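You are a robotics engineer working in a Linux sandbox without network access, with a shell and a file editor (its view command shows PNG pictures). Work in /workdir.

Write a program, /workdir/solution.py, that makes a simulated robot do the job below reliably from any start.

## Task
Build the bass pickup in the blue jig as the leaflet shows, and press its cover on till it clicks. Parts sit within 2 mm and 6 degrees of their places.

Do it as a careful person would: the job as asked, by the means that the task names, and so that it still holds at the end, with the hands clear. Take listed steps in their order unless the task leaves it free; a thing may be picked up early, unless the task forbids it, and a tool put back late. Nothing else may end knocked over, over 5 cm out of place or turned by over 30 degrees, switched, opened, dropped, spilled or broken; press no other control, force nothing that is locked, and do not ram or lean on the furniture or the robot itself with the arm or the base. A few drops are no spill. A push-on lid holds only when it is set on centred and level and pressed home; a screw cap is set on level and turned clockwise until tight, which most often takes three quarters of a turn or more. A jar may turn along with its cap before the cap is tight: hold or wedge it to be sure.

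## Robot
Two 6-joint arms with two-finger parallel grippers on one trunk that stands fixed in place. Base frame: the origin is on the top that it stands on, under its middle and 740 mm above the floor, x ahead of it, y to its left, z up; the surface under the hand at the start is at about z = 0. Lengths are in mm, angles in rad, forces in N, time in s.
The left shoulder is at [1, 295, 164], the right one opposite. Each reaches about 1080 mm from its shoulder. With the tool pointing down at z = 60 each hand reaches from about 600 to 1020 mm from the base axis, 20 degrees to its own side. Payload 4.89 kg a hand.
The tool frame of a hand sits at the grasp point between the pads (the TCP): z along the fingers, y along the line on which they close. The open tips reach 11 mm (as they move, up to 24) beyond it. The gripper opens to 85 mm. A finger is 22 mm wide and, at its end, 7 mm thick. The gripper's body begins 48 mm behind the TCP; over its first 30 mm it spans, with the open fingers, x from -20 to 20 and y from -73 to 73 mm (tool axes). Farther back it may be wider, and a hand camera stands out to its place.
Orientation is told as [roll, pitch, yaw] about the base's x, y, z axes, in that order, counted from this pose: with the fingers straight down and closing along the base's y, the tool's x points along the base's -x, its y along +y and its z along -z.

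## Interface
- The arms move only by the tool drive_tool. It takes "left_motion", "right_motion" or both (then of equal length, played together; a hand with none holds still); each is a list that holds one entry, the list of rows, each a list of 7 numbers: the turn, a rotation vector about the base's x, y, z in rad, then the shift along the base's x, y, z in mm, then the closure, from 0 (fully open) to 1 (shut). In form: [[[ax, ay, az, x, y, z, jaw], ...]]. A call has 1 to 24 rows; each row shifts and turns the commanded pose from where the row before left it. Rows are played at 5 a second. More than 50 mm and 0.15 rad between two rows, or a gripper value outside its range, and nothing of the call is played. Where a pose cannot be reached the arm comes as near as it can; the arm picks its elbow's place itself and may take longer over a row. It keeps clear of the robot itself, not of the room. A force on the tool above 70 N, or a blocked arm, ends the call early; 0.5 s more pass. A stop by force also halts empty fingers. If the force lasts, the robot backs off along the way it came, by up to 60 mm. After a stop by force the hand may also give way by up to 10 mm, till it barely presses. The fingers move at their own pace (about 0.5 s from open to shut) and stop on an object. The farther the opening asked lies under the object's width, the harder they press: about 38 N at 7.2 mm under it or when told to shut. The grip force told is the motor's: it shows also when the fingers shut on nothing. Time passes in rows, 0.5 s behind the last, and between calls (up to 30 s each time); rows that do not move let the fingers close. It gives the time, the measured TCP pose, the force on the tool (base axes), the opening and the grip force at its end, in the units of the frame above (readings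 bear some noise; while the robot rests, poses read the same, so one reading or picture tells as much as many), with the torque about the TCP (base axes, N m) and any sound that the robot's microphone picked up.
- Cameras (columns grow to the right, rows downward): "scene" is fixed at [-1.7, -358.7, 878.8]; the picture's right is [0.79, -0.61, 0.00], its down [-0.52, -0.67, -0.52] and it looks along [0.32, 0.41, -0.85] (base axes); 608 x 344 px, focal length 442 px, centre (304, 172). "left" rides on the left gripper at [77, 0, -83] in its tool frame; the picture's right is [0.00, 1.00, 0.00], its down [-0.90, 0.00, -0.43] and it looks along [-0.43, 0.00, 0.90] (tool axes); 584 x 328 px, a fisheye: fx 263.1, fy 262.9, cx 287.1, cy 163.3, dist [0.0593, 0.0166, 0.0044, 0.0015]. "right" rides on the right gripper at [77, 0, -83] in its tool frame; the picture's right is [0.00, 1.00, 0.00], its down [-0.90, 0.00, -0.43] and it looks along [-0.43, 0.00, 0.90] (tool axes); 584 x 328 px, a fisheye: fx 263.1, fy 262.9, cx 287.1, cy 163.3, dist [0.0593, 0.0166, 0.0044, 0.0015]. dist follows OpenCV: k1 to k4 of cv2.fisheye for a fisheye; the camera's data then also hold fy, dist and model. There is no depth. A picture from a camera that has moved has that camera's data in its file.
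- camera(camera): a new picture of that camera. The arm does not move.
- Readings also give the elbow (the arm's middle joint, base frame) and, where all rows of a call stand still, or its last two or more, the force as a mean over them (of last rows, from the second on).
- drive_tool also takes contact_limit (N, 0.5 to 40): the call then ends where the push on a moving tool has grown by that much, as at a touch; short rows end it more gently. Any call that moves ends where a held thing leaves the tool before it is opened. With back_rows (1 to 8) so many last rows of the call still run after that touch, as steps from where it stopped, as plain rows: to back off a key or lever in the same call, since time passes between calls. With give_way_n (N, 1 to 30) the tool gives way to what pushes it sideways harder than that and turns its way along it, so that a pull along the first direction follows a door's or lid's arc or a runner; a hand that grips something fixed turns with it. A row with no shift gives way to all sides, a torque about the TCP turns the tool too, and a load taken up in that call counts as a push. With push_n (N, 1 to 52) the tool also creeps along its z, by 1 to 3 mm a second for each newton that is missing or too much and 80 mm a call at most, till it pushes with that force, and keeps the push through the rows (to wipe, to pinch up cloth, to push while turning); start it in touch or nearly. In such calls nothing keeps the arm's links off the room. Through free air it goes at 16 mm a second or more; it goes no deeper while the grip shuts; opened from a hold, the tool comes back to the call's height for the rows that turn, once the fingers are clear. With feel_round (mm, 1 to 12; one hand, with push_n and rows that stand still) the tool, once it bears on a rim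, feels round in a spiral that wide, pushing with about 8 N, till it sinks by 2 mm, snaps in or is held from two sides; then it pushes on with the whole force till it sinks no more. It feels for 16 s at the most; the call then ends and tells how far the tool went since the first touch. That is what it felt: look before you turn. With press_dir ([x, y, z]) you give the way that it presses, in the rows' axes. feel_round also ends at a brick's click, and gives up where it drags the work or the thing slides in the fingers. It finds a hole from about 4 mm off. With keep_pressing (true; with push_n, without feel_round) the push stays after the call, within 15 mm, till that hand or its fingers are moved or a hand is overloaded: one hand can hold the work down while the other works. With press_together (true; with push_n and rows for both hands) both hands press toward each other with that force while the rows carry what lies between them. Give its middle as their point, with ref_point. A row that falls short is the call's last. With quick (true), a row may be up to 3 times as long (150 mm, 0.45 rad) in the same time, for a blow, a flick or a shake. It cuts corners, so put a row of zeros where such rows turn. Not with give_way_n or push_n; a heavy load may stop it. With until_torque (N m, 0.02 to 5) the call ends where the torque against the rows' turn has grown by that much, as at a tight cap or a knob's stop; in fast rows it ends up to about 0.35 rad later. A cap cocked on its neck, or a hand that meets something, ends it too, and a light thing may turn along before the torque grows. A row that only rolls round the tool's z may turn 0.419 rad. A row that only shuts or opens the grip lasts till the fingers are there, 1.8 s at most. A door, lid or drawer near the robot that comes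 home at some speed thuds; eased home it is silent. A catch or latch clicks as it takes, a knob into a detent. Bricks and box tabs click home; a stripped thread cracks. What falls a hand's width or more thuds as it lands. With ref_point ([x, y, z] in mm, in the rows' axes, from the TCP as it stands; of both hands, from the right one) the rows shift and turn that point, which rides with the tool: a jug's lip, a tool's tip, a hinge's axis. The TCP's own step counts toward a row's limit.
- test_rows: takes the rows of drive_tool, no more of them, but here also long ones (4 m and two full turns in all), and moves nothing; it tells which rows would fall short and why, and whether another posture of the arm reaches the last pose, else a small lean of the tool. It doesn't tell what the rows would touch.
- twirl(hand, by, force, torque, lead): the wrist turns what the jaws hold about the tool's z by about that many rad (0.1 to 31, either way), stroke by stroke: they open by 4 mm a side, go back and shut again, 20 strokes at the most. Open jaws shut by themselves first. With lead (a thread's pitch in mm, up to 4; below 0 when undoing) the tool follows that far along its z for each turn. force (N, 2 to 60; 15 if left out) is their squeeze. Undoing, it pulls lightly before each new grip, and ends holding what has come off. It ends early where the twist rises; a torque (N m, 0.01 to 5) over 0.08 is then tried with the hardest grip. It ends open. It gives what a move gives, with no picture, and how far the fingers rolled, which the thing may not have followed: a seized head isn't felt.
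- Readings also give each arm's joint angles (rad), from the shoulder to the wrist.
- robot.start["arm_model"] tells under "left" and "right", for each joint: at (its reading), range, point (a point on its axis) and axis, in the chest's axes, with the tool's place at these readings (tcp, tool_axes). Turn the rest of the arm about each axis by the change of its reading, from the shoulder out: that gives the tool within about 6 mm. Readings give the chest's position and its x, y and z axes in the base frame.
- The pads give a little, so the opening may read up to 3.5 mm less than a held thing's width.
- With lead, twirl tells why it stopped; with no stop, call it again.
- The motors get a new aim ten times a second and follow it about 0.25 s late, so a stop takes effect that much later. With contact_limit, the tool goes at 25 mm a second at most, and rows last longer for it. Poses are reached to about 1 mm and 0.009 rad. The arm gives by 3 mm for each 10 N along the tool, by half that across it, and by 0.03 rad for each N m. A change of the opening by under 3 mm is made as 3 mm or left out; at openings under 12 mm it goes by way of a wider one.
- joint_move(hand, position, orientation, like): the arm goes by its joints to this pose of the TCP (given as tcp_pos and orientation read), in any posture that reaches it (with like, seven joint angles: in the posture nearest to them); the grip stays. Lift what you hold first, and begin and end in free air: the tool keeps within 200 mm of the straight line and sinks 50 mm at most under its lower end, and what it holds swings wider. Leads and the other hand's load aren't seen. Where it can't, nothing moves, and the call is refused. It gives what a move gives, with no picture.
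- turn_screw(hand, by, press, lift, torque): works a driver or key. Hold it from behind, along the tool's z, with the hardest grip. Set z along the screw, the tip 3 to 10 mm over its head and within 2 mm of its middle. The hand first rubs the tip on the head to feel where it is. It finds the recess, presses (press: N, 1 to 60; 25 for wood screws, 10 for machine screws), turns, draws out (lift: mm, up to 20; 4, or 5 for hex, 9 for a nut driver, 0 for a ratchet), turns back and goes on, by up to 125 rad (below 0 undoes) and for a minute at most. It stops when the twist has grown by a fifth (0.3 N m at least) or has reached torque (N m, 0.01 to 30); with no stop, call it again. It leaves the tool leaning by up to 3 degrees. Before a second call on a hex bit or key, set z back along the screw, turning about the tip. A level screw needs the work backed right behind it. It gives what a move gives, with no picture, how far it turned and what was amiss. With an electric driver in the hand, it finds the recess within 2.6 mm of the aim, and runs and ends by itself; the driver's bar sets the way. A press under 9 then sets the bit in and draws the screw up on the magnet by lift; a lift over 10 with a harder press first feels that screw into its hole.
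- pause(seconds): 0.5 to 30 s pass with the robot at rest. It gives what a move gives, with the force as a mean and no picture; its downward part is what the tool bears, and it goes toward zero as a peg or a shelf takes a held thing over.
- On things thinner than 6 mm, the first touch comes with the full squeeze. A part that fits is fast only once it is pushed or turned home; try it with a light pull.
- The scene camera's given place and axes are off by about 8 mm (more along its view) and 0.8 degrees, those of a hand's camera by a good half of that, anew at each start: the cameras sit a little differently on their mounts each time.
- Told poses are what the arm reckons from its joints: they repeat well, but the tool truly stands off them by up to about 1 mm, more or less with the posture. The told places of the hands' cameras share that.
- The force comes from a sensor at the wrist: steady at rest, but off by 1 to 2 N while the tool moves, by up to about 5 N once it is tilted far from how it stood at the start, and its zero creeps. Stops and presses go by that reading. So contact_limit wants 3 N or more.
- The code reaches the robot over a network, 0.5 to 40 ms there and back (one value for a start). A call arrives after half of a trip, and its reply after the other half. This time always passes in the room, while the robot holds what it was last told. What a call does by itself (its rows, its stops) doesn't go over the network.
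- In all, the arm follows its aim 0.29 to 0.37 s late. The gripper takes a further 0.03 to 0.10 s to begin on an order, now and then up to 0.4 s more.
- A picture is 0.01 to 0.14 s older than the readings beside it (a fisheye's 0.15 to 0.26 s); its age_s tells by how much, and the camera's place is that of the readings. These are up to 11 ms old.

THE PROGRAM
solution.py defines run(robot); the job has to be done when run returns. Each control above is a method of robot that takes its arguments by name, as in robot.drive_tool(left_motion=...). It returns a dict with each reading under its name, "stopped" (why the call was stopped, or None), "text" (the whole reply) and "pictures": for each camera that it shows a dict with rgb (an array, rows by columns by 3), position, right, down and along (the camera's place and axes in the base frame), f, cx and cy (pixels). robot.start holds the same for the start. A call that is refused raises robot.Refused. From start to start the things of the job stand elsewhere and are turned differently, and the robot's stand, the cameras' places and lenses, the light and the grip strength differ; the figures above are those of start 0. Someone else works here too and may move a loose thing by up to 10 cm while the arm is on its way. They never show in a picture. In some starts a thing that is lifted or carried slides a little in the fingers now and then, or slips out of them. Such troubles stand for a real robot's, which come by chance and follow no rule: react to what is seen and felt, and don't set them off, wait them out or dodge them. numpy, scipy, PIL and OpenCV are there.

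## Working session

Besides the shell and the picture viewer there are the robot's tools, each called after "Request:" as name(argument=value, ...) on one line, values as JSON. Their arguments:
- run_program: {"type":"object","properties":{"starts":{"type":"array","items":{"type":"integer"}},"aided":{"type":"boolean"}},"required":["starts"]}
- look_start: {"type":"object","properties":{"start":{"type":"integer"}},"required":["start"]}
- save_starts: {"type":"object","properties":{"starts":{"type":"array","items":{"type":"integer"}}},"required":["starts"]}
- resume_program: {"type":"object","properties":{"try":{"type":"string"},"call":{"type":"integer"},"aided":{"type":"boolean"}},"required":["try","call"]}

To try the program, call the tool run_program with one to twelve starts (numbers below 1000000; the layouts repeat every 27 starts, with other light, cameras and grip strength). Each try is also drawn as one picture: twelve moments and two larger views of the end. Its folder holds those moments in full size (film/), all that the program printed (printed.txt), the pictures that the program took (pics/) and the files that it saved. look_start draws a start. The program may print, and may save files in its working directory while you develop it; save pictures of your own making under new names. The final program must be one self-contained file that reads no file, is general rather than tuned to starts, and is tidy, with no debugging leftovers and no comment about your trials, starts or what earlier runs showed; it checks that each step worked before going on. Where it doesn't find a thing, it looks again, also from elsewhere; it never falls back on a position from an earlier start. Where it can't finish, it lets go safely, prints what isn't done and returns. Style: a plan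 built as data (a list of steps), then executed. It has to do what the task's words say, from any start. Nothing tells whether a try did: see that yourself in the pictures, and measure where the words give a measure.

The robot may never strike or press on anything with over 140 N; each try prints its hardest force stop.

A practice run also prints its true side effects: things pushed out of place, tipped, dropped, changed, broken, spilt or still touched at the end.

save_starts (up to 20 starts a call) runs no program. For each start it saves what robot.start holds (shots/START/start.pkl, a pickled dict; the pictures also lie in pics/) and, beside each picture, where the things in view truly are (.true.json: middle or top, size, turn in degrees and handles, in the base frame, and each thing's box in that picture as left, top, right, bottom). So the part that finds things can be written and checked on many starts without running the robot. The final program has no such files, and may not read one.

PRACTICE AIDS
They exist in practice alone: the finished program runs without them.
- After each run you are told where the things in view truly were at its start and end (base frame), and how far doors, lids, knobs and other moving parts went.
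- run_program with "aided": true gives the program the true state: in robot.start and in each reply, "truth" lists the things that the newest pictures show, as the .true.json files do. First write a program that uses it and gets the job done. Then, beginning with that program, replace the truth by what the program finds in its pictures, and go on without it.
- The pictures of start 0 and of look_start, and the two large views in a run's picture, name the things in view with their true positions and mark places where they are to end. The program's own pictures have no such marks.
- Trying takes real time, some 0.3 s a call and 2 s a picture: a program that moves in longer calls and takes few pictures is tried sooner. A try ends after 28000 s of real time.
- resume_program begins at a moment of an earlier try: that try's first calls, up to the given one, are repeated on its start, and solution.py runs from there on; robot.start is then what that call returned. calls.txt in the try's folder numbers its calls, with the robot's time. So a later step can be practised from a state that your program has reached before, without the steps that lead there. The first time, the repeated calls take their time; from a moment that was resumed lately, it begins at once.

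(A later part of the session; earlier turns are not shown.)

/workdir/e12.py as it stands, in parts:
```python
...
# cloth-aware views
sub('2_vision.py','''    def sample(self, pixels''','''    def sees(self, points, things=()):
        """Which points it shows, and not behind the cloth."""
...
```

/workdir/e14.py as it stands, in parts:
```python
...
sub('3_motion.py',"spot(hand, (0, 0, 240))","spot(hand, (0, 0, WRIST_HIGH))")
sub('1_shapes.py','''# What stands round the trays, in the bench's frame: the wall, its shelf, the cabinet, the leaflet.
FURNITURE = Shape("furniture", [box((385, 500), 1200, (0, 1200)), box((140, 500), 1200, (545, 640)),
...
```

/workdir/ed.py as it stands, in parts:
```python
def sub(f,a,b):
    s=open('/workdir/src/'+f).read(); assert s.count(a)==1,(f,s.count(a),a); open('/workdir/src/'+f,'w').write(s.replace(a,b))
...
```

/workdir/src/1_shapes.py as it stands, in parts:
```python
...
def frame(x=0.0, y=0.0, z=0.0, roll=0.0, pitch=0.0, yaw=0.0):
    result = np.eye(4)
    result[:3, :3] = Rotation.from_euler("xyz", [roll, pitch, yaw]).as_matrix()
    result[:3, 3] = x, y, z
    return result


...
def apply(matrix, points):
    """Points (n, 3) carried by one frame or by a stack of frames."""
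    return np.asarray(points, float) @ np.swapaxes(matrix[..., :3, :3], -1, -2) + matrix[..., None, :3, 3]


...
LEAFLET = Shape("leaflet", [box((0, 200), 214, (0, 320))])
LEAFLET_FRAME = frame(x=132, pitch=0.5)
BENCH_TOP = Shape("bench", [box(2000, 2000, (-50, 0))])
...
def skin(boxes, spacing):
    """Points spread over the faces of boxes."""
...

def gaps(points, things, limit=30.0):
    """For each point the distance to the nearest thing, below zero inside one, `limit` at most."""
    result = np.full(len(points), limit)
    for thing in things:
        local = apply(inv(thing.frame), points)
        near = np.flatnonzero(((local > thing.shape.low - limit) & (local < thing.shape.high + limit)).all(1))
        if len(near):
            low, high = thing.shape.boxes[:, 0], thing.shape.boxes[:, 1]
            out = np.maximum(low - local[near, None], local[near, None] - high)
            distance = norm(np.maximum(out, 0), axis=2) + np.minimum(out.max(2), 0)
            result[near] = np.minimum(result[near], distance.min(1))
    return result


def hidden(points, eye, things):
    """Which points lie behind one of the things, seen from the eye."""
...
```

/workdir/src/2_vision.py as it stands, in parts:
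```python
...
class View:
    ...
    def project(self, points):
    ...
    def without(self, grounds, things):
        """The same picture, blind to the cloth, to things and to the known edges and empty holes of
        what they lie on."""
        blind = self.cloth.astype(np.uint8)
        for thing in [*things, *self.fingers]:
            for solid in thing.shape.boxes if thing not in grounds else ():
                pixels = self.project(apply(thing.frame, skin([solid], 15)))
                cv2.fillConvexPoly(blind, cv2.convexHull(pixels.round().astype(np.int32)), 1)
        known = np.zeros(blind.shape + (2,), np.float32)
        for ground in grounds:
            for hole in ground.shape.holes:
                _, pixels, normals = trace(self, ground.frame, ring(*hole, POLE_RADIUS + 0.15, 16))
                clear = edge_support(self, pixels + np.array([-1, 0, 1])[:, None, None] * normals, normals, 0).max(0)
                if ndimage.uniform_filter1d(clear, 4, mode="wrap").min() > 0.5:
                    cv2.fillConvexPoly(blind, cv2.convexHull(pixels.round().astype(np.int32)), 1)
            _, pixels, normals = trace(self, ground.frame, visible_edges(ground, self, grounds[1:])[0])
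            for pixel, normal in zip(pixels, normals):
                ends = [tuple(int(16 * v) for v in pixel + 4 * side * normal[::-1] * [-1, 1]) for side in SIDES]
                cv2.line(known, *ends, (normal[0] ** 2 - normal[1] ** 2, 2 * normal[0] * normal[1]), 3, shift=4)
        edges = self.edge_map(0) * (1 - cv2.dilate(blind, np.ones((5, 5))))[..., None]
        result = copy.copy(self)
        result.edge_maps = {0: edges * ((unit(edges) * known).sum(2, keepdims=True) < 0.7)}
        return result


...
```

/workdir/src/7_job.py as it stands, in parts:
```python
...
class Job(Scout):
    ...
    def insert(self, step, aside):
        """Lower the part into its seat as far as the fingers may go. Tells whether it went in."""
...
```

```bash
cd /workdir && cat src/7_job.py src/8_plan.py
```

```text
# ---------------------------------------------------------------- handling the parts

LONGEST_DROP = 7.6      # a part is let go no higher over its seat than this
SNAP_FORCE = 36.0
ATTEMPTS = 14
TOPPLING = 0.95         # let go at this roll, a flat part falls onto its underside
# Parts whose bevels let the hand feel them in, if they are held up this high over their seats.
FELT_IN = {POLE: 8.0, COVER: 5.2}
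TAMP_OPENINGS = {SPACER: 10.0, COVER: 38.0}
# How far a part may be from where it is thought to be, along and about its own axes.
IN_THE_HAND = (1.0, 0.4, 0.5, 0.005, 0.008, 0.006)
POLE_IN_HAND = (2.0, 0.25, 0.4, 0.005, 0.03, 1e-4)
SLID_IN_HAND = (3.0, 0.3, 2.0, 0.005, 0.08, 0.005)
# How far the grip on a part that was put down may stray from the one intended.
STRAYS = np.vstack([sign * np.diag([15, 15, 0, 0, 0, 0.15])[[0, 1, 5]] for sign in SIDES])
# Where to try, along and across the seat, as long as a flat part bears on a rim.
TRIES = [(0, 0), (0, 0), (0.8, 0), (-0.8, 0), (0, 0.7), (0, -0.7), (1.6, 0), (-1.6, 0)]


class Job(Scout):
    """Moves the parts into the jig."""

    def __init__(self, robot):
        super().__init__(robot)
        self.failed = []        # the hand's frames in grasps that came to nothing
        self.part = None        # the part at work, until it is known to rest somewhere

    # ------------------------------------------------ taking

    def go_to_grasp(self, thing):
        """Bring a hand over a thing for the best grasp in reach. Tells that grasp, or None."""
        rig = self.rig
        grasps = roomy_grasps(thing, rig.obstacles(thing))
        for arm in rig.arms.values():
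            choices = [(grasp.cost + 0.3 * abs(pose[5] - arm.aim[5]) + 15 * self.failures(grasp), grasp, pose)
                       for grasp in grasps for pose in rig.windings(arm, grasp.hand)]
            for _, grasp, pose in sorted(choices, key=lambda choice: choice[0]):
                if rig.reaches(arm, pose) and rig.reaches(arm, backed(pose, HOVER)):
                    self.use(arm)
                    if rig.travel(arm, backed(pose, HOVER), grasp.opening, then=[pose, raised(pose, 40)]):
                        return grasp
        return None

    def drag_free(self, shape):
        """Slide a thing round which the fingers have no room to a freer place, pressing on its top."""
        rig, points = self.rig, hand_skin(0.0)
        bearings = [yaw_of(thing.frame) + k * np.pi / 4 for thing in (rig.bench, self.built["jig"]) for k in range(8)]
        for thing, arm in itertools.product(self.stock(shape), rig.arms.values()):
            others = rig.obstacles(thing)
            poses = [pose for hand in touches(thing) for pose in rig.windings(arm, hand) if rig.reaches(arm, pose)]
            ways = itertools.islice(ways_out(thing, others, bearings), 12 if poses else 0)
            drags = ((way, pose, pose + np.r_[way, 0, 0, 0]) for way in ways for pose in poses)
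            free = (drag for drag in drags if rig.clearance(points, [drag[1], *between(*drag[1:], 8, 1)], others) > 1.5)
            for way, pose, goal in itertools.islice(free, 8):
                self.use(arm)
                if rig.travel(arm, raised(pose, 30), 0.0, then=[pose, goal]):
                    return self.drag(thing, way)

    def drag(self, thing, way):
        """Lower the finger tips onto a thing, draw it along a way and see where it ends."""
        rig, arm = self.rig, self.arm
        rig.creep(arm, raised(arm.aim, -22), step=5)
        if not rig.creep(arm, raised(arm.aim, -12), force=5, step=1):
            rig.drive(arm, raised(arm.aim, -1.8))
            rig.creep(arm, arm.aim + np.r_[way, 0, 0, 0], force=15, step=4)
        rig.drive(arm, raised(arm.aim, 8), raised(arm.aim, 40), step=8)
        self.relocate(thing, thing.position + way)

    def failures(self, grasp):
        """How often a grasp much like this one has failed."""
        changes = [step_between(grasp.hand, hand @ turn) for hand in self.failed for turn in HALF_TURNS]
        return sum(norm(change[:3]) < 5 and norm(change[3:]) < 0.15 for change in changes)

    def feel_top(self, thing, pose):
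        """Touch a thing's top with the shut finger tips. Tells by how much it lies nearer to the hand
        than the pictures showed."""
        rig, arm = self.rig, self.arm
        top = backed(pose, thing.shape.face[0, 2] + tip_reach(0) - spot(inv(thing.frame), pose[:3])[2])
        rig.drive(arm, backed(top, 12), opening=0, settle=2)
        rig.creep(arm, backed(top, 3), force=5, step=3)
        touched = not rig.creep(arm, backed(top, -2.5), force=3, step=0.4)
        nearer = spot(inv(frame(*top)), rig.pose(arm)[:3])[2]
        rig.drive(arm, backed(top, 12), step=5)
        return nearer if touched and abs(nearer) < 2.5 else 0.0

    def take(self, thing, grasp):
        """Look once more, go down to a thing, grip it and lift it."""
        rig, arm, before, name = self.rig, self.arm, thing.frame, thing.shape.name
        self.failed.append(grasp.hand)
        if not self.confirm(thing):
            raise Trouble(f"the {name} is no longer where it was")
        change = frame(*(thing.position - before[:3, 3])) if thing.shape is POLE else thing.frame @ inv(before)
        pose = pose_of(change @ grasp.hand @ frame(y=-arm.middle), arm.aim[5])
        if thing.shape is MAGNET:
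            nearer = self.feel_top(thing, pose)
            pose, thing.frame = backed(pose, nearer), thing.frame @ frame(z=nearer)
            rig.set_opening(arm, grasp.opening)
        else:
            rig.drive(arm, backed(pose, 25))
        if rig.creep(arm, backed(pose, 7), force=5, step=5):
            rig.creep(arm, pose)
        if norm(rig.pose(arm)[:3] - pose[:3]) > 2.2:
            rig.drive(arm, backed(arm.aim, 25), step=8)
            raise Trouble(f"the hand met something before it got to the {name}")
        rig.set_opening(arm, grasp.width - 8)
        if not grasp.width - 4 < rig.width(arm) < grasp.width + 1.5:
            rig.set_opening(arm, grasp.opening)
            raise Trouble(f"the fingers missed the {name}")
        self.hold(thing, grasp.width)
        self.failed.pop()
        rig.drive(arm, raised(arm.aim, 8), step=3)
        rig.drive(arm, raised(arm.aim, 32), step=12)

    def hold(self, thing, width):
        """Note that the hand holds a thing: the pads bring it to their middle and square to them."""
        arm = self.arm
        grip = inv(frame(*self.rig.pose(arm))) @ thing.frame
        if thing.shape is POLE or abs(grip[2, 1]) < 0.7:
            pitch = np.arctan2(grip[0, 2], grip[2, 2]) if thing.shape is POLE else np.arctan2(-grip[2, 0], grip[0, 0])
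            turn = {"roll": np.pi / 2} if width == POLE_LONG else {"pitch": wrap(pitch, np.pi)}
            grip, thing.shape = frame(grip[0, 3], arm.middle, grip[2, 3], **turn), thing.shape.kind
        arm.held, arm.span, thing.views = thing, width, []
        arm.grip = arm.taken = grip

    def release(self):
        rig, arm = self.rig, self.arm
        pressing = max(rig.force(arm)[2] - 1, 0)
        if pressing > 2:
            rig.drive(arm, raised(arm.aim, pressing / 3.3), step=1.5)
        arm.held = None
        rig.drive(arm, arm.aim, opening=arm.span + 8, settle=1)
        rig.drive(arm, backed(arm.aim, 12), step=4)
        rig.drive(arm, raised(arm.aim, 18))

    def way_to_rest(self):
        """How to put the held thing on the bench: a pole piece upright if the grip allows, a part
        that is held on its side so that it topples onto its underside. Tells the frames of the thing
        and of the hand, and of the hand as it will take the thing again."""
        arm, shape = self.arm, self.arm.held.shape
        if shape is not POLE:
            roll = 0 if shape is shape.kind else np.sign(arm.grip[2, 1]) * TOPPLING
            rest = frame(z=width_of(shape) / 2 * abs(np.sin(roll)), roll=roll)
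            return rest, rest @ inv(arm.grip), frame(z=shape.face[0, 2] + 16)
        (x, _, z), axis = arm.grip[:3, 3], arm.grip[:3, 2]
        if arm.span != POLE_LONG and foot_room(x, z + POLE_REACH, np.arctan2(axis[0], axis[2])) > 1.5:
            standing = frame(z=POLE_LONG / 2)
            return standing, standing @ inv(arm.grip), frame(z=POLE_LONG - 5 + POLE_REACH)
        lying = frame(z=POLE_RADIUS, yaw=np.pi / 2 * (arm.span == POLE_LONG))
        low = -z + POLE_LONG / 2 * abs(axis[2]) + POLE_RADIUS * norm(axis[:2])
        return (lying @ frame(pitch=np.pi / 2), frame(x=-x, z=max(low, POLE_REACH)),
                lying @ frame(pitch=STEEPEST) @ frame(x=-5, z=POLE_REACH + 3))

    def set_down(self):
        """Put what the hand holds on a free place of the bench, where it is easy to take again."""
        rig, arm, thing = self.rig, self.arm, self.arm.held
        rest, hand, again = self.way_to_rest()
        others = [other for other in rig.obstacles() if other.shape is not BENCH_TOP]
        outline, points = apply(rest, skin(thing.shape.boxes, 10)), hand_skin(arm.span + 12)
        spots = apply(rig.bench.frame, [(x, y, 0) for x in range(-200, 120, 25) for y in range(-210, 211, 30)])
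        places = [frame(x, y, yaw=yaw_of(rig.bench.frame) + turn * np.pi / 4)
                  for x, y, _ in spots[gaps(spots, others, 40.0) > 24] for turn in range(8)]
        choices = [(norm(pose[:2] - arm.aim[:2]) + norm(place[:3, 3] - rig.bench.position) + 30 * abs(pose[5] - arm.aim[5]),
                    pose, place) for place in places for pose in rig.windings(arm, place @ hand)]
        for _, pose, place in sorted(choices, key=lambda choice: choice[0]):
            next_grip = pose_of(place @ again, pose[5])
            poses = [pose, raised(pose, 48), backed(next_grip, HOVER), next_grip]
            if (gaps(apply(place, outline), others).min() > 18 and rig.clearance(points, poses, others) > 6
                    and all(rig.reaches(arm, each + stray) for each in poses[2:] for stray in STRAYS)
                    and rig.travel(arm, raised(pose, 48), then=poses)):
                rig.creep(arm, raised(pose, 6), step=6)
                rig.creep(arm, raised(pose, -4), force=3, step=0.7)
                thing.frame = frame(*(rig.pose(arm) - pose)[:2]) @ place @ rest
                return self.release()
        rig.creep(arm, raised(arm.aim, -arm.aim[2]), force=3, step=3)
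        self.release()

    # ------------------------------------------------ placing

    def seat_of(self, step):
        return self.built[step.host].frame @ frame(*step.offset)

    def seat_poses(self, step):
        """The poses in which the hand would hold its part in its seat, the nearest first."""
        arm, seat = self.arm, self.seat_of(step)
        poses = [pose for turn in HALF_TURNS for pose in self.rig.windings(arm, seat @ turn @ inv(arm.grip))]
        return sorted(poses, key=lambda pose: abs(pose[5] - arm.aim[5]))

    def lowest(self, pose):
        """How near to such a pose the hand may go before a finger would touch what is built."""
        points = swept_tips(self.arm.span, self.arm.span + 8)
        return next(height for height in np.arange(0, 99, 0.5)
                    if self.rig.clearance(points, [raised(pose, height)], self.built.values()) > 0.7)

    def headroom(self, step):
        """How high over its seat a part passes everything that is built."""
        top = max(thing.position[2] + thing.shape.high[2] for thing in self.built.values())
        return top - self.seat_of(step)[2, 3] - step.shape.low[2]

    def hovers(self, step, seated):
        """Where to stop and look before going down to a pose. A pole piece stops over the jig's bare
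        margin, against whose blue its outline shows; a part that would hide the jig stops beside it."""
        jig, seat = self.built["jig"].frame, self.seat_of(step)[:3, 3]
        ahead, side = np.sign([frame(*seated)[:3, 0] @ jig[:3, 0], spot(inv(jig), seat)[1]])
        if step.shape is POLE:
            stops = [spot(jig, (-45 * ahead, 41 * side, 0))]
        elif step.shape in (PLATE, COVER):
            stops = sorted(apply(jig, [(0, 84 * side, 0) for side in SIDES]), key=lambda stop: norm(stop - self.arm.aim[:3]))
        else:
            stops = []
        return [seated + np.r_[(stop - seat)[:2], self.headroom(step) + 22, 0, 0, 0] for stop in (*stops, seat)]

    def go_over_seat(self, step):
        """Carry the part to the jig. Tells whether the grip on it allows to seat it."""
        rig, arm = self.rig, self.arm
        points, others = hand_skin(arm.span + 8), rig.obstacles(*self.built.values())
        poses = [pose for pose in self.seat_poses(step) if rig.reaches(arm, pose) and self.lowest(pose) < LONGEST_DROP
                 and rig.clearance(points, [pose, raised(pose, 30)], others) > 2]
        return any(rig.travel(arm, hover, then=[raised(pose, 20), pose]) for pose in poses for hover in self.hovers(step, pose))

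    def gauge_pole(self):
        """Fit the outline of the pole piece in the hand to a new picture, which is returned."""
        arm, view = self.arm, self.look()
        outline = Thing(POLE_OUTLINE, view.hand @ arm.grip)
        shifts = np.arange(-4, 4.1, 0.25)
        frames = np.array([view.hand @ frame(x=x) @ arm.grip for x in shifts])
        merits = support(outline, frames, [view], [], 0.7) * np.exp(-0.5 * (shifts / 5) ** 2)
        outline.frame = frames[merits.argmax()]
        fit([outline], [view], POLE_IN_HAND, reaches=(1.5, 1.25, 1.25))
        arm.held.frame, arm.grip = outline.frame, inv(view.hand) @ outline.frame
        return view

    def watch_grip(self):
        """Fit the flat part in the hand to a new picture, which is returned. If it seems to have slid,
        it is sought anew with the help of a second picture that has another background."""
        arm, view = self.arm, self.look()
        held = arm.held
        held.frame = view.hand @ arm.grip
        fit([held], [view], IN_THE_HAND, expected=view.hand @ arm.taken)
        arm.grip = inv(view.hand) @ held.frame
        if agreement([held], [view]) > 0.62:
            arm.middle += 0.3 * (arm.grip[1, 3] - arm.middle)
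            return view
        self.rig.drive(arm, raised(arm.aim, 18), arm.aim + [9, 9, 18, 0, 0, 0], settle=2)
        earlier, view = copy.copy(view), self.look()
        earlier.told, earlier.fingers = view.told, view.fingers
        held.frame = view.hand @ arm.grip
        slid = Thing(held.shape, held.frame)
        home_in(slid, [earlier, view], SLID_IN_HAND, rounds=5)
        fit([slid], [earlier, view], SLID_IN_HAND, expected=held.frame)
        self.slide = (agreement([held], [earlier, view]), agreement([slid], [earlier, view]), inv(view.hand) @ slid.frame)
        if agreement([slid], [earlier, view]) > agreement([held], [earlier, view]) + 0.15:
            held.frame = slid.frame
            arm.grip = arm.taken = inv(view.hand) @ slid.frame
        return view

    def sight(self, step, view, play=0.4):
        """Fit the jig and the host of a step's part to a picture. Tells whether the jig is still there."""
        if not self.refit(view, play):
            return False
        if play and step.host != "jig":
            fit([self.built[step.host]], [view], 0.75 * play * IN_ITS_PLAY, self.screens())
        return True

    def insert(self, step, aside):
        """Lower the part into its seat as far as the fingers may go. Tells whether it went in."""
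        rig, arm = self.rig, self.arm
        seated = self.seat_poses(step)[0]
        seated[:3] += self.seat_of(step)[:3, :2] @ aside
        lowest = max(self.lowest(seated) - 1, -1.0)
        above = raised(seated, max(arm.aim[2] - seated[2], step.entry + 4))
        rig.creep(arm, above, raised(seated, step.entry + 4), force=10, step=2, settle=0)
        if rig.creep(arm, raised(seated, step.entry + 2.5), step=0.5):
            rig.creep(arm, raised(seated, step.entry - 2), force=5, step=0.4)
        for force in (5, 8, 11):
            height = rig.pose(arm)[2] - seated[2]
            if height < max(lowest, 0) + 1.5:
                break
            if force == 8 and height > FELT_IN.get(step.shape, np.inf):
                rig.drive(arm, arm.aim, settle=2, push_n=7, feel_round=3.5, press_dir=[0, 0, -1])
            rig.creep(arm, np.r_[arm.aim[:2], seated[2] + lowest, arm.aim[3:]], force=force, step=1)
        return rig.pose(arm)[2] < seated[2] + min(max(step.entry - 1.3, lowest + 0.5), LONGEST_DROP)

    def snap(self):
        """Press the cover down till it clicks."""
        self.rig.creep(self.arm, raised(self.arm.aim, -16), force=SNAP_FORCE)

    def tamp(self, step):
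        """Press a part home with the finger tips, rubbing it round if it stands a little proud of its
        seat. Tells whether it ends at the right height."""
        rig, arm, shape = self.rig, self.arm, step.shape
        opening = TAMP_OPENINGS.get(shape, 0.0)
        hand = self.seat_of(step) @ frame(z=shape.face[0, 2] + tip_reach(opening))
        flush = min((pose for turn in HALF_TURNS for pose in rig.windings(arm, hand @ turn)),
                    key=lambda pose: abs(pose[5] - arm.aim[5]))
        rig.drive(arm, raised(flush, max(arm.aim[2] - flush[2], 24)), opening=opening, settle=2)
        rig.creep(arm, raised(flush, 10), force=5, step=5)
        self.felt = []
        for radius in (0, 1.5, 3):
            if radius:
                circle = np.c_[ring(0, 0, 0, radius, 12)[:, :3], np.zeros((12, 3))]
                rig.drive(arm, *(arm.aim + circle), arm.aim, step=0.7, push_n=4)
            rig.creep(arm, np.r_[arm.aim[:2], flush[2] - 4, arm.aim[3:]], force=10, step=1.5)
            if shape is COVER and rig.pose(arm)[2] < flush[2] + 4:
                self.snap()
            proud = rig.pose(arm)[2] - flush[2]
            self.felt.append(proud)
            if not 1.6 < proud < 12:
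                break
        rig.drive(arm, raised(arm.aim, 8), raised(arm.aim, 26), step=9)
        return abs(proud) < 1.6

    def looks_seated(self, step, thing):
        """Whether a new picture shows a part down in its seat."""
        self.rig.drive(self.arm, raised(self.arm.aim, 20), opening=JAW_SPAN, settle=2)
        view, others = self.look(), self.screens(thing)
        thing.frame = self.seat_of(step)
        self.refit(view, 1.0)
        seat = thing.frame = self.seat_of(step)
        if thing.shape is POLE:
            heights = np.arange(-2, 12, 0.5)
            merits = pole_merit(np.array([seat @ frame(z=z) for z in heights]), [view], [], 0.7)
            self.note = (merits.max(), heights[merits.argmax()])
            return merits.max() > 0.1 and heights[merits.argmax()] < 1.8
        if thing.shape is not MAGNET:
            fit([thing], [view], IN_ITS_PLAY, others)
        self.note = agreement([thing], [view], others, 1.75)
        return self.note > 0.4 and (thing.shape is not MAGNET or has_its_colour(thing, [view], others))

    def check_seat(self, step, thing):
        """Whether a part that has been let go sits right, to the eye and to the touch."""
        if step.shape is POLE or (step.shape is COVER and self.rig.clicked):
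            return self.looks_seated(step, thing) or self.tamp(step)
        return self.tamp(step) and self.looks_seated(step, thing)

    def place(self, step):
        """Seat the part that hangs over the jig, and let it go."""
        rig, arm, is_pole = self.rig, self.arm, step.shape is POLE
        watch = self.gauge_pole if is_pole else self.watch_grip
        if not self.sight(step, watch()):
            self.follow_jig()
            if not (self.go_over_seat(step) and self.sight(step, watch())):
                raise Trouble("the jig has been moved out of reach")
        rig.drive(arm, raised(self.seat_poses(step)[0], self.headroom(step) + 14), step=15)
        for aside in TRIES[:1] if is_pole else TRIES:
            rig.creep(arm, raised(self.seat_poses(step)[0], step.entry + 6), force=6, step=5, settle=2)
            self.sight(step, self.look() if is_pole else watch(), 0 if step.shape is COVER else 0.4)
            if self.insert(step, aside):
                rig.clicked = False
                if step.shape is COVER:
                    self.snap()
                return self.release()
        raise Trouble(f"the {step.shape.name} did not go in")

    # ------------------------------------------------ one step of the plan

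    def fetch(self, step):
        """Bring a hand over a part for a step: first one that lies on the jig, else the handiest.
        Tells the part and the grasp."""
        def trouble(thing):
            on_jig = gaps(thing.position[None], [self.built["jig"]])[0] < 30 and thing.position[2] > 20
            return norm(thing.position - self.seat_of(step)[:3, 3]) + 500 * tilt_of(thing.frame) - 2000 * on_jig

        for remedy in (None, self.review, *[self.drag_free] * 3):
            if remedy:
                remedy(step.shape)
            for thing in sorted(self.stock(step.shape), key=trouble):
                grasp = self.go_to_grasp(thing)
                if grasp:
                    return thing, grasp
        raise Stuck(f"there is no {step.shape.name} that a hand can take")

    def attempt(self, step):
        """Take a part and seat it, or put it down for a better grip. Tells whether it is seated."""
        thing, grasp = self.fetch(step)
        self.part = thing
        self.take(thing, grasp)
        if not (grasp.direct and self.go_over_seat(step)):
            self.set_down()
            self.part = None
            if tilt_of(thing.frame) > 0.05 and not (thing.shape is POLE and self.inspect(thing)):
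                self.relocate(thing, thing.position)
            return False
        self.place(step)
        if not self.check_seat(step, thing):
            raise Trouble(f"the {step.shape.name} is not in its seat")
        return True

    def recover(self, step):
        """After a mishap, put the part down or find where it is. Tells whether that is in its seat."""
        rig, arm, thing = self.rig, self.arm, self.part
        point = thing.position
        rig.drive(arm, raised(arm.aim, 25), step=10)
        if arm.held:
            self.set_down()
            self.part = None
            return False
        if norm(point[:2] - self.seat_of(step)[:2, 3]) < 20 and self.tamp(step):
            if self.looks_seated(step, thing) or step.shape is POLE:
                return True
        self.part = None
        self.mishaps.append(point)
        self.relocate(thing, point)
        return False

    def build(self, step):
        """Fetch a part, put it in its seat and check it there; after a mishap, try again."""
        for _ in range(ATTEMPTS):
            try:
                if (self.part and self.recover(step)) or self.attempt(step):
                    self.built[step.name], self.part = self.part, None
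                    return
            except Trouble as trouble:
                print(f"{step.name}: {trouble}")
        raise Stuck(f"the {step.name} could not be fitted")

    def withdraw(self):
        """Put down whatever is still held and take the hand clear of the work."""
        rig, arm = self.rig, self.arm
        if arm.held:
            with contextlib.suppress(Trouble):
                rig.drive(arm, raised(arm.aim, 25), step=10)
                self.set_down()
        with contextlib.suppress(Trouble):
            rig.park(arm)
# ---------------------------------------------------------------- the plan

# A part's seat lies at an offset from its host; `entry` tells how far over it the two first meet.
Step = namedtuple("Step", "name shape host offset entry")
ROWS = {"far": ROW_Y, "near": -ROW_Y}
COIL_FOOT = PLATE_THICK + SPACER_THICK

PLAN = [
    Step("baseplate", PLATE, "jig", (0, 0, PLATE_SEAT), 6.0),
    *[Step(f"{row} spacer", SPACER, "baseplate", (0, y, PLATE_THICK), PIN_TOP - PLATE_THICK) for row, y in ROWS.items()],
    *[Step(f"{row} magnet", MAGNET, f"{row} spacer", (0, 0, 0), SPACER_THICK) for row in ROWS],
    *[Step(f"{row} coil", COIL, "baseplate", (0, y, COIL_FOOT), PIN_TOP - COIL_FOOT) for row, y in ROWS.items()],
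    *[Step(f"{row} pole piece {k + 1}", POLE, f"{row} coil", (x, 0, POLE_LONG / 2), COIL_THICK + 1)
      for row in ROWS for k, x in enumerate(POLE_XS)],
    Step("cover", COVER, "baseplate", (0, 0, PLATE_THICK), 6.8),
]


def run(robot):
    job = Job(robot)
    try:
        job.survey()
        for step in PLAN:
            job.build(step)
    except (Trouble, Stuck, robot.Refused) as reason:
        print(f"Stopped: {reason}")
    finally:
        undone = [step.name for step in PLAN if step.name not in job.built]
        print("Not done: " + ", ".join(undone) if undone else "The pickup is built and its cover is on.")
        job.withdraw()
```

```bash
cd /workdir && cat dev.py rep.py ed.py build.py t63.py t74.py t75.py t77.py t78.py
```

```text
# ---- development hooks
import pickle, time, io, os, glob, traceback, base64, zlib
np.set_printoptions(suppress=True,precision=2,linewidth=200)
ARMED=[]; STEP=[0]; LOGF=open('log.txt','w'); NCALL=[0]; VLOG=[]; TRUTH=[None]; LASTPIC=[None]
def say(*a): print(*a,file=LOGF,flush=True)
SHAPES={s.name:s for s in (JIG,PLATE,SPACER,MAGNET,COIL,COVER,POLE,TRAYS,FURNITURE,LEAFLET,BENCH_TOP,TRUNK,ARM_FOOT)}
class Spy:
    def __init__(s,r): s.r=r; s.start=r.start; s.Refused=r.Refused
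    def __getattr__(s,n):
        def f(**k):
            let_go=False
            if n=='drive_tool' and ARMED and ARMED[0].arm.held:
                key=ARMED[0].arm.name+'_motion'; rows=[list(r) for r in k[key][0]]
                if ARMED[1]<0.2*len(rows)+0.3 and 'push_n' not in k:
                    r=min(int(ARMED[1]/0.2),len(rows)-1); jaw=rows[0][6]; rows=rows[:r+3]
                    for row in rows[r:]: row[6]=max(jaw-18/85,0)
                    k={key:[rows]}; let_go=True; say(' DROP at row',r); ARMED.clear()
                else: ARMED[1]-=0.2*len(rows)+0.5
            elif n=='drive_tool': ARMED.clear()
            NCALL[0]+=1; rep=getattr(s.r,n)(**k)
            if let_go:
                NCALL[0]+=1; rep=dict(s.r.drive_tool(**{key:[[[0,0,0,0,0,0,jaw]]]})); rep['stopped']='it left the tool (practice)'
            if n=='camera': LASTPIC[0]=rep['pictures'][k['camera']]
            if rep.get('truth'): TRUTH[0]=rep['truth']
            if n=='drive_tool':
                h='left' if 'left_motion' in k else 'right'; rows=np.array(k[h+'_motion'][0]); o=' '.join(f'{a[:2]}={b}' for a,b in k.items() if 'motion' not in a)
                extra=[l for l in rep['text'].splitlines() if not l.startswith(('time','left_','right_','chest','stopped in','right joints','left joints'))]
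                say(f'   #{NCALL[0]} {h[0]} n{len(rows)} d',rows[:,3:6].sum(0),o or '','->',np.array(rep[h+'_tcp_pos']),(np.array(rep[h+'_orientation'])*1000).round().astype(int),'F',np.array(rep[h+'_contact_force']),'w',rep[h+'_width'],('STOP' if "row's line" in rep['stopped'] else rep['stopped']) if rep['stopped'] else '',extra or '')
            if n=='test_rows' and 'short' in rep['text']: say('   test:',rep['text'][:200])
            return rep
        return f
class Pk(pickle.Pickler):
    def persistent_id(s,o):
        if isinstance(o,Shape) and SHAPES.get(o.name) is o: return 'S'+o.name
        if isinstance(o,Spy): return 'robot'
        if isinstance(o,type) and o.__name__ in('Job','Scout','Rig','Arm','Thing','Shape','View'): return 'C'+o.__name__
def save_state(job,name):
    views=job.views; rd=job.rig.reading; job.rig.reading={k:v for k,v in rd.items() if k!='pictures'}
    job.views=[]
    for v in views:
        w=copy.copy(v); w.rgb=cv2.imencode('.jpg',v.rgb.astype(np.uint8),[1,97])[1]; w.edge_maps={}; w.__dict__.pop('cloth',0); job.views.append(w)
    try:
        def flat(o): return o
        with open(name,'wb') as f: DevPk(f).dump(job)
    finally: job.views=views; job.rig.reading=rd
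def _make(name,d):
    o=object.__new__(globals()[name]); return o
class DevPk(Pk):
    def reducer_override(s,o):
        if type(o).__name__ in('Job','Scout','Rig','Arm','Thing','Shape','View') and not isinstance(o,type):
            return (object.__new__,(type(o),),o.__dict__)
        return NotImplemented
def load_state(data,robot):
    class U(pickle.Unpickler):
        def persistent_load(s,p): return robot if p=='robot' else SHAPES[p[1:]] if p[0]=='S' else globals()[p[1:]]
    job=U(io.BytesIO(data)).load()
    for v in job.views: v.rgb=cv2.imdecode(v.rgb,1).astype(np.float32)
    return job
def draw(view,things,name,scale=2):
    im=cv2.resize(view.rgb.clip(0,255).astype(np.uint8),None,fx=scale,fy=scale,interpolation=cv2.INTER_CUBIC)
    for t in things:
        if len(t.shape.edges):
            e,pl=visible_edges(t,view,things)
            if len(e):
                for p in view.project(apply(pl,e[:,:3])): cv2.circle(im,tuple(int(x) for x in np.round((p+.5)*scale-.5)),0,(255,0,255) if t.shape is not POLE else (0,255,0),-1)
    cv2.imwrite(name,im[...,::-1],[1,90])
def wrap_method(cls,name,after):
    old=getattr(cls,name)
    def f(self,*a,**k):
        r=old(self,*a,**k); after(self,r,*a); return r
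    setattr(cls,name,f)
def P(f): 
    p=np.r_[f[:3,3],np.degrees(Rotation.from_matrix(f[:3,:3]).as_euler('xyz'))] if abs(f[2,0])<.99 else np.r_[f[:3,3],np.degrees(attitude_of(f))]
    return p
def snap(job,tag):
    v=job.views[-1]; draw(v,job.screens(),f'o{NCALL[0]:03d}_{tag}.jpg')
    VLOG.append(dict(pic={**LASTPIC[0],'rgb':cv2.imencode('.jpg',np.asarray(LASTPIC[0]['rgb'],np.uint8),[1,97])[1]},call=NCALL[0],tag=tag,opening=job.rig.width(job.arm),arm=job.arm.name,mount=job.arm.mount,grip=job.arm.grip,things=[(t.shape.name,t.frame,t is job.arm.held,t in job.built.values()) for t in job.rig.loose if t.shape.name!='cloth']))
def a_sight(job,r,step,*a):
    v=job.views[-1]; o=job.screens(); snap(job,'sight')
    say(f' sight #{NCALL[0]} grip',P(job.arm.grip),'ag',round(agreement([job.arm.held],[v],o),2),'jig',P(job.built['jig'].frame),round(agreement(list(job.built.values()),[v],o),2),'off seat',P(inv(job.seat_of(step))@job.arm.held.frame))
wrap_method(Job,'sight',a_sight)
def a_look(job,r): job.views=[r]
wrap_method(Scout,'look',a_look)
wrap_method(Job,'feel_top',lambda job,r,*a: say(' feel_top',round(r,2)))
def a_confirm(job,r,thing):
    snap(job,'confirm'); say(f' confirm #{NCALL[0]}',thing.shape.name,r,P(thing.frame),round(agreement([thing],job.views[-1:],job.screens(thing)),2))
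wrap_method(Job,'confirm',a_confirm)
def a_check(job,r,step,thing):
    snap(job,'seat'); say(f' seat #{NCALL[0]}',r,P(inv(job.seat_of(step))@thing.frame),np.round(job.note,2))
wrap_method(Job,'looks_seated',a_check)
wrap_method(Job,'tamp',lambda job,r,step: say(' tamp',r,np.array(job.felt)))
def a_watch(job,r):
    if getattr(job,'slide',None): say(' slide?',np.round(job.slide[:2],2),P(job.slide[2]),'taken',P(job.arm.taken)); job.slide=None
wrap_method(Job,'watch_grip',a_watch)
def a_insert(job,r,step,aside):
    s=job.seat_poses(step)[0]; e=job.rig.pose(job.arm)-s
    say(' insert',r,aside,'err',job.seat_of(step)[:3,:3].T@e[:3],np.degrees(e[3:]),'lowest',job.lowest(s))
wrap_method(Job,'insert',a_insert)
wrap_method(Job,'go_to_grasp',lambda job,r,thing,*a: say(' grasp',job.arm.name,'at',P(thing.frame),*(('cost',round(r.cost,1),P(r.hand),r.width,r.opening,r.direct) if r else ('NONE',))))
wrap_method(Job,'inspect',lambda job,r,pole,*a: say(' inspect',r,P(pole.frame)))
wrap_method(Job,'search',lambda job,r,shape,point: say(' search',shape.name,point,'missing',job.missing(shape),[P(t.frame) for t in job.stock(shape)][-1:]))
wrap_method(Job,'set_down',lambda job,r: say(' set_down',P(frame(*job.arm.aim))))
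def a_survey(job,r):
    say('mount',P(job.arm.mount))
    for t in job.rig.loose: say('  ',t.shape.name,P(t.frame))
wrap_method(Job,'survey',a_survey)
_print=print
def print(*a,**k):
    if 'file' not in k: _print('!!',*a,file=LOGF,flush=True)
    _print(*a,**k)
_build=Job.build
def build(job,step):
    k=PLAN.index(step)
    STEP[0]=k
    if k>=STOP_AT: raise SystemExit
    if SAVE: save_state(job,f'state{k:02d}.pkl')
    say(f'== {k} {step.name} after call {NCALL[0]} t={job.rig.reading["time"]} cpu={time.process_time():.0f}')
    return _build(job,step)
Job.build=build
STOP_AT=99; SAVE=True; RESUME=None; ASIDE={}; DROP={}
wrap_method(Job,'gauge_pole',lambda job,r: say(' gauge shift',P(job.arm.grip)-P(job.arm.taken)))
_insert=Job.insert
def insert(job,step,aside):
    k=PLAN.index(step)
    if k in ASIDE: aside=ASIDE.pop(k); say(' INJECT aside',aside)
    return _insert(job,step,aside)
Job.insert=insert
def a_hold(job,r,*a):
    if STEP[0] in DROP: ARMED[:]=[job,DROP.pop(STEP[0])]
wrap_method(Job,'hold',a_hold)
wrap_method(Job,'review',lambda job,r,shape: say(' review',shape.name,'missing',job.missing(shape),'poles missing',job.missing(POLE)))
def a_seek(job,r,shape,*a):
    if shape is not POLE and job.stock(shape) and a[0]:
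        t=job.stock(shape)[-1]; say(' seek',shape.name,'missing',job.missing(shape),'tumbled' if t.shape is not shape else '',P(t.frame),round(agreement([t],views_of(t,a[0]),job.screens(t)),2))
wrap_method(Job,'seek',a_seek)
wrap_method(Job,'drag',lambda job,r,thing,way: say(' drag from',P(thing.frame),'by',way))
DROPS=(0,0)
_run=run
def run(robot):
    spy=Spy(robot)
    rnd=np.random.default_rng(int(abs(np.sum(robot.start['right_tcp_pos'])*10+np.sum(robot.start['left_tcp_pos'])*70)))
    for k in [*rnd.choice([0,1,2,3,4,5,6,17],DROPS[0],replace=False),*rnd.choice(np.arange(7,17),DROPS[1],replace=False)]: DROP[int(k)]=round(rnd.uniform(1,6),1)
    say('DROP',DROP)
    try:
        if RESUME:
            path,k,NCALL[0]=RESUME; job=load_state(open(path,'rb').read(),spy)
            job.rig.reading={**job.rig.reading,**{a:b for a,b in robot.start.items() if a!='pictures'}}
            job.__dict__.setdefault('failed',[]); job.__dict__.setdefault('mishaps',[]); job.part=None; job.rig.clicked=False
            for step in PLAN[k:]: job.build(step)
            job.withdraw()
        else: _run(spy)
    except SystemExit: pass
    except Exception: say(traceback.format_exc()); _print(traceback.format_exc()[-150:])
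    import resource; say('END calls',NCALL[0],'cpu',round(time.process_time()),'MB',resource.getrusage(0).ru_maxrss//1024)
    pickle.dump(VLOG,open('vlog.pkl','wb'))
"""replay helpers"""
from offrun import *
import os,warnings
warnings.filterwarnings('ignore')
SHAPES={s.name:s for s in (JIG,PLATE,SPACER,MAGNET,COIL,COVER,POLE,TRAYS,FURNITURE,LEAFLET,BENCH_TOP,TRUNK,ARM_FOOT)}
class Run:
    def __init__(s,d):
        s.d=d if '/' in d else 'runs/'+d
        s.cams=[int(l.split()[0]) for l in open(s.d+'/calls.txt') if 'camera' in l]
        s.fs=[x for x in sorted(glob.glob(s.d+'/pics/*.png'),key=lambda f:int(f.split('/')[-1].split('_')[0])) if '/000_' not in x]
        s.rig=Rig(Fake(pickle.load(open('shots/0/start.pkl','rb'))))
        for n,a in s.rig.arms.items():
            if os.path.exists(f'{s.d}/pics/000_{n}.png'): a.tint=tint_of(load_pic(f'{s.d}/pics/000_{n}.png'))
        s.L=pickle.load(open(s.d+'/vlog.pkl','rb')) if os.path.exists(s.d+'/vlog.pkl') else []
        for e in s.L: s.rig.arms[e['arm']].mount=e['mount']
    def state(s,k):
        class U(pickle.Unpickler):
            def persistent_load(u,p): return None if p=='robot' else SHAPES[p[1:]] if p[0]=='S' else globals()[p[1:]]
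        job=U(open(f'{s.d}/state{k:02d}.pkl','rb')).load()
        for v in job.views: v.rgb=cv2.imdecode(v.rgb,1).astype(np.float32)
        for n,a in job.rig.arms.items():
            if a.calibrated: s.rig.arms[n].mount=a.mount
        return job
    def V(s,c,opening=85):
        f=s.fs[s.cams.index(c)]; return View(load_pic(f),s.rig.arms[f[:-4].split('_')[-1]],opening)
    def E(s,c):
        e=[e for e in s.L if e['call']==c][-1]; v,T=view_of(s.d,e,s.rig); return e,v,T
def sub(f,a,b):
    s=open('/workdir/src/'+f).read(); assert s.count(a)==1,(f,s.count(a),a); open('/workdir/src/'+f,'w').write(s.replace(a,b))
def swap(f,start,end,b):
    """replace from start (incl.) to end (excl.)"""
    s=open('/workdir/src/'+f).read(); assert s.count(start)==1,(f,start,s.count(start)); i=s.index(start); j=s.index(end,i+1) if end else len(s); open('/workdir/src/'+f,'w').write(s[:i]+b+s[j:])
"""python build.py [devfile.py ...] : concatenates src into solution.py (with dev files appended)."""
import sys,glob
def source(): return '\n\n'.join(open(f).read().strip('\n')+'\n' for f in sorted(glob.glob('/workdir/src/[0-9]_*.py')))
if __name__=='__main__':
    s=source()+''.join('\n\n'+open(f).read() for f in sys.argv[1:])
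    compile(s,'solution.py','exec'); open('/workdir/solution.py','w').write(s); print(len(s.splitlines()),'lines')
from rep import *
def case(run,k,shape,place,tumbled):
    R=Run(run); job=R.state(k); st=pickle.load(open('shots/0/start.pkl','rb'))
    t=job.stock(shape)[0]; t.frame=frame(*place[:3],*np.radians(place[3:])); t.shape=TUMBLED[shape] if tumbled else shape
    class F2(Fake):
        def drive_tool(s,**k):
            r=Fake.drive_tool(s,**k); print('  ->',r[job.arm.name+'_tcp_pos'],r[job.arm.name+'_orientation']); return r
    fk=F2(st); fk.rd.update(job.rig.reading); job.rig.robot=fk
    for a in job.rig.arms.values(): a.calibrated=True
    print(run,'grasps',[round(g.cost,1) for g in roomy_grasps(t,job.rig.obstacles(t))])
    job.drag=lambda t,w: print('drag',w); t0=time.time(); job.drag_free(shape); print(time.time()-t0)
case('019_start113',17,COVER,[321.12,-32.4,8.96,18.45,0.07,174.53],True)
case('019_start114',1,SPACER,[246.15,223.4,-0.46,-0.09,-0.02,168.8],False)
from rep import *
import re
def greyness(place,v):
    f=facing(POLE,place,v.eye)
    a=np.linspace(-1,1,7)
    pts=[(POLE_RADIUS*np.cos(t),POLE_RADIUS*np.sin(t),z) for t in 0.9*a for z in 8*a]
    top=[(3*x,3*y,9.5) for x in a[::2] for y in a[::2]]
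    out=[]
    for q in (pts,top):
        px=v.project(apply(f,q)); c=np.log(v.sample(px[None])[0]+10)
        d=c[:,0]-c[:,2]; out.append(d)
    return out
rows=[]
for d in sorted(glob.glob('runs/028_*')+glob.glob('runs/022_*')):
    if not os.path.exists(d+'/vlog.pkl'): continue
    R=Run(d); log=open(d+'/log.txt').read()
    for m in re.finditer(r'confirm #(\d+) pole piece (True|False) \[([^\]]*)\] ([\d.]+)',log):
        c=int(m[1]); pos=np.array(m[3].split()[:3],float)
        try: e,v,T=R.E(c)
        except Exception: continue
        t=min((t for t in T if t.shape is POLE),key=lambda t:norm(t.position-pos))
        nxt=re.search(r'\n(!!.*| sight| set_down)',log[m.end():])[1]
        fl,tp=greyness(t.frame,v); al=np.r_[fl,tp]
        rows.append((d[5:],c,m[2],pos,tilt_of(t.frame),np.percentile(al,15),np.percentile(al,85),(abs(al)<0.25).mean(),nxt[:70]))
pickle.dump(rows,open('t74.pkl','wb'))
for r in sorted(rows,key=lambda r:r[7])[:50]: print(r[0],r[1],r[2],r[3].round(),*np.round(r[4:8],2),r[8])
print(len(rows))
from rep import *
R=Run('028_start154'); job=R.state(12); print([c for c in R.cams if 480<c<505],[c for c in R.cams if 686<c<735])
ph=[t for t in job.stock(POLE) if t.position[2]>25][0]; job.rig.loose.remove(ph)
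print(job.rig.bench.position)
def show(cs,pt,reach,on_jig,job):
    views=[R.V(c) for c in cs]
    g=job.grounds(job.built['jig'].position) if on_jig else [job.rig.bench]
    for m,p in find_poles(views,g,job.screens(),Chart(pt,(reach,reach),2),1): print('  ',round(m,2),P(p.frame))
cs=[c for c in R.cams if 480<c<505]
show(cs[:3],(336,139),50,True,job); print('inspect'); show(cs[:5],(344,187),12,True,job)
job=R.state(16); ph=job.stock(POLE)[0]; job.rig.loose.remove(ph)
cs=[c for c in R.cams if 700<c<724]; print(cs)
print('stage2'); show(cs,(342,179),170,False,job)
print('at the true place'); show(cs,(440,182),14,False,job)
print(spot(inv(job.rig.bench.frame),(440,182,5)))
job.rig.leaflet.frame=job.rig.bench.frame@frame(x=137,pitch=.5)
print('moved leaflet'); show(cs,(440,182),14,False,job)
ims=[]
for c in cs[:6]:
    v=R.V(c); im=v.rgb.clip(0,255).astype(np.uint8).copy(); p=v.project(np.array([[440,182,5.]]))[0]
    cv2.circle(im,tuple(int(x) for x in p),16,(0,255,0),1)
    for p in v.project(apply(job.rig.leaflet.frame,[(0,y,0) for y in range(-214,215,8)])): cv2.circle(im,tuple(int(x) for x in p),0,(255,0,0),-1)
    cv2.putText(im,str(c)+str(v.sees(np.array([[440,182,5.]]),job.screens())),(5,20),0,.7,(255,255,0),2); ims.append(im)
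cv2.imwrite('v/a.png',np.vstack([np.hstack(ims[i:i+3]) for i in range(0,len(ims),3)])[...,::-1])
from rep import *
import sys
def tour_views(R):
    first=int([l for l in open(R.d+'/log.txt') if l.startswith('== 0')][0].split('after call')[1].split()[0])
    job=R.state(0); V=[R.V(c) for c in R.cams if c<=first]; b=job.rig.bench.frame
    k=int(np.argmin([norm(v.middle()[:2]-spot(b,(-70,205,0))[:2]) if i>3 else 999 for i,v in enumerate(V)]))
    return job,V[k:k+12],V
def paint(v,cl,tag):
    im=v.rgb.clip(0,255).astype(np.uint8).copy(); m=np.zeros(im.shape[:2],np.uint8)
    for t in cl:
        for q in t.shape.boxes: cv2.fillConvexPoly(m,cv2.convexHull(v.project(apply(t.frame,skin([q],30))).round().astype(np.int32)),1)
    cv2.drawContours(im,cv2.findContours(m,0,1)[0],-1,(0,255,0),1); cv2.putText(im,tag,(5,20),0,.7,(255,255,0),2); return im
if __name__=='__main__':
    ims=[]
    for d in sorted(glob.glob('runs/028_*')):
        R=Run(d); job,views,V=tour_views(R); cl=[t for t in job.rig.loose if t.shape.name=='cloth']
        sc=View(load_pic(d+'/pics/000_scene.png')); b=job.rig.bench.position
        print(d,[(np.r_[c.shape.low-b,c.shape.high-b]).round() for c in cl])
        ims.append(paint(sc,cl,d[-3:]))
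    cv2.imwrite('v/a.png',np.vstack([np.hstack(ims[i:i+3]) for i in range(0,len(ims),3)])[...,::-1])
from t77 import *
def find_cloth2(views, bench, least=2):
    cell = 12.0
    chart, heights = Chart(bench.position[:2], (360, 660), cell), np.arange(cell / 2, 200, cell)
    points = np.stack([chart.points(z) for z in heights], 2)
    red, clear = np.zeros(points.shape[:3]), np.zeros(points.shape[:3], bool)
    for view in views:
        labels, _ = ndimage.label(view.cloth)
        large = view.cloth & (np.bincount(labels.ravel()) > 150)[labels]
        mask = np.zeros(large.shape, np.float32)
        if large.any():
            cv2.fillConvexPoly(mask, cv2.convexHull(np.argwhere(large)[:, ::-1]), 1)
        seen = view.shows(points.reshape(-1, 3)).reshape(red.shape)
        pixels = view.project(points).reshape(len(chart.xs), -1, 2)
        hit = view.sample(pixels, mask).reshape(red.shape) > 0.5
        red, clear = red + (seen & hit), clear | (seen & ~hit)
    labels, count = ndimage.label((red >= least) & ~clear)
    body = labels == np.bincount(labels.ravel())[1:].argmax() + 1
    return body,chart,heights
def table(body,chart,heights,b):
    top=(body*heights).max(2); i,j=np.nonzero(top)
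    print('     ',' '.join('%4d'%y for y in chart.ys[j.min():j.max()+1]-b[1]))
    for k in range(i.min(),i.max()+1): print('%5d'%(chart.xs[k]-b[0]),' '.join('%4d'%t if t else '   .' for t in top[k,j.min():j.max()+1]))
if __name__=='__main__':
    R=Run('028_start140'); job,views,V=tour_views(R); b=job.rig.bench.position
    extra=[R.V(c) for c in R.cams if 519<c<536]
    table(*find_cloth2(views+extra,job.rig.bench),b)
    sc=[]
    for d in sorted(glob.glob('shots/10*')):
        pass
```

```bash
cd /workdir && cat > e1.py <<'EOF'
from ed import *
# A: blind by the outlines of faces
sub('2_vision.py','''        for thing in [*things, *self.fingers]:
            for solid in thing.shape.boxes if thing not in grounds else ():
                pixels = self.project(apply(thing.frame, skin([solid], 15)))
                cv2.fillConvexPoly(blind, cv2.convexHull(pixels.round().astype(np.int32)), 1)
''','''        behind = apply(self.frame, [(0, 0, -500)])
        for thing in [*things, *self.fingers]:
            if thing not in grounds and not hidden(behind, self.eye, [thing])[0]:
                for outline in self.project(apply(thing.frame, face_outlines(thing.shape.boxes))):
                    cv2.fillPoly(blind, [outline.round().astype(np.int32)], 1)
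''')
sub('1_shapes.py','''def gaps(points, things, limit=30.0):''','''def face_outlines(boxes):
    """A loop of points round each face of boxes."""
    corners = [(0, 0), (0, 1), (1, 1), (1, 0)]
    square = np.vstack([np.linspace(corners[k - 1], corners[k], 12) for k in range(4)])
    cube = np.array([np.insert(square, axis, end, 1) for axis in range(3) for end in (0, 1)])
    return np.vstack([low + cube * (high - low) for low, high in boxes])


def gaps(points, things, limit=30.0):''')
sub('1_shapes.py','LEAFLET_FRAME = frame(x=132, pitch=0.5)','LEAFLET_FRAME = frame(x=135.5, pitch=0.5)')
EOF
python e1.py && time python t75.py; grep -n "miss\|lift" runs/028_start154/log.txt | head -5; cat offrun.py | head -60
```

```text
[485, 488, 492, 495, 498, 502] [689, 692, 696, 699, 703, 706, 710, 713, 716, 719, 722, 725, 728, 733]
[314.11 135.32  -0.  ]
   0.14 [338.68 188.85  24.36   3.72  90.     0.  ]
inspect
   0.16 [338.68 183.85  24.36   7.73  90.     0.  ]
[703, 706, 710, 713, 716, 719, 722]
stage2
   0.3 [298.5  289.    12.75  -0.    90.     0.  ]
   0.3 [383.   305.65  12.75  -3.72  90.     0.  ]
   0.24 [341.68 288.68  12.75  -0.    90.     0.  ]
   0.21 [404.5  305.68  12.75  -5.73  90.     0.  ]
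   0.2 [433.32 183.68   9.5    0.     0.     0.  ]
   0.18 [256.5  308.82  12.75 -87.99  90.     0.  ]
   0.18 [403.5  297.02  12.75 -18.72  90.     0.  ]
at the true place
   0.2 [433.32 183.68   9.5    0.     0.     0.  ]
[125.91  46.61   5.  ]
moved leaflet
   0.29 [439.18 182.82   4.75   3.72  90.     0.  ]
   0.17 [432.02 183.68   9.5    0.     0.     0.  ]
   0.16 [439.18 196.68   4.75 -84.45  90.     0.  ]
194: seek magnet missing 0 tumbled [312.21 184.1   36.41   8.42   0.37  88.71] 0.89
195: search magnet [322.65 137.11  70.7 ] missing 0 [array([312.21, 184.1 ,  36.41,   8.42,   0.37,  88.71])]
478: search pole piece [336.48 139.21  82.81] missing 0 [array([344.31, 187.39,  30.01,   0.  ,  42.06,  94.01])]
684: review pole piece missing 0 poles missing 0
701: search pole piece [342.13 179.21  41.93] missing 0 [array([298.46, 289.54,  12.75,  90.  ,   0.  ])]
from off import *
SH.update({'pole piece':POLE})
def load_v(folder):
    """views of a dev run with the things as the program believed them"""
    L=pickle.load(open(folder+'/vlog.pkl','rb'))
    st=pickle.load(open('shots/0/start.pkl','rb'))
    st['pictures']={c:load_pic(f'{folder}/pics/000_{c}.png') for c in('left','right','scene')} if glob.glob(folder+'/pics/000_left.png') else st['pictures']
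    return L,st
def view_of(folder,e,rig):
    if 'pic' in e:
        arm=copy.copy(rig.arms[e['arm']]); arm.mount=e['mount']; p=dict(e['pic']); p['rgb']=cv2.imdecode(p['rgb'],1); v=View(p,arm,e['opening'])
        T=[Thing(SH[n],f) for n,f,h,b in e['things']]
        for t,(n,f,h,b) in zip(T,e['things']): t.held,t.built=h,b
        return v,T
    cams=[int(l.split()[0]) for l in open(folder+'/calls.txt') if 'camera' in l]
    f=[x for x in sorted(glob.glob(folder+'/pics/*.png')) if '/000_' not in x][cams.index(e['call'])]
    arm=copy.copy(rig.arms[e['arm']]); arm.mount=e['mount']
    v=View(load_pic(f),arm,e['opening'])
    T=[Thing(SH[n],f) for n,f,h,b in e['things']]
    for t,(n,f,h,b) in zip(T,e['things']): t.held,t.built=h,b
    return v,T
def P(f): return np.r_[f[:3,3],np.degrees(Rotation.from_matrix(f[:3,:3]).as_euler('xyz'))]
real	0m11.516s
user	0m15.290s
sys	0m0.272s
```

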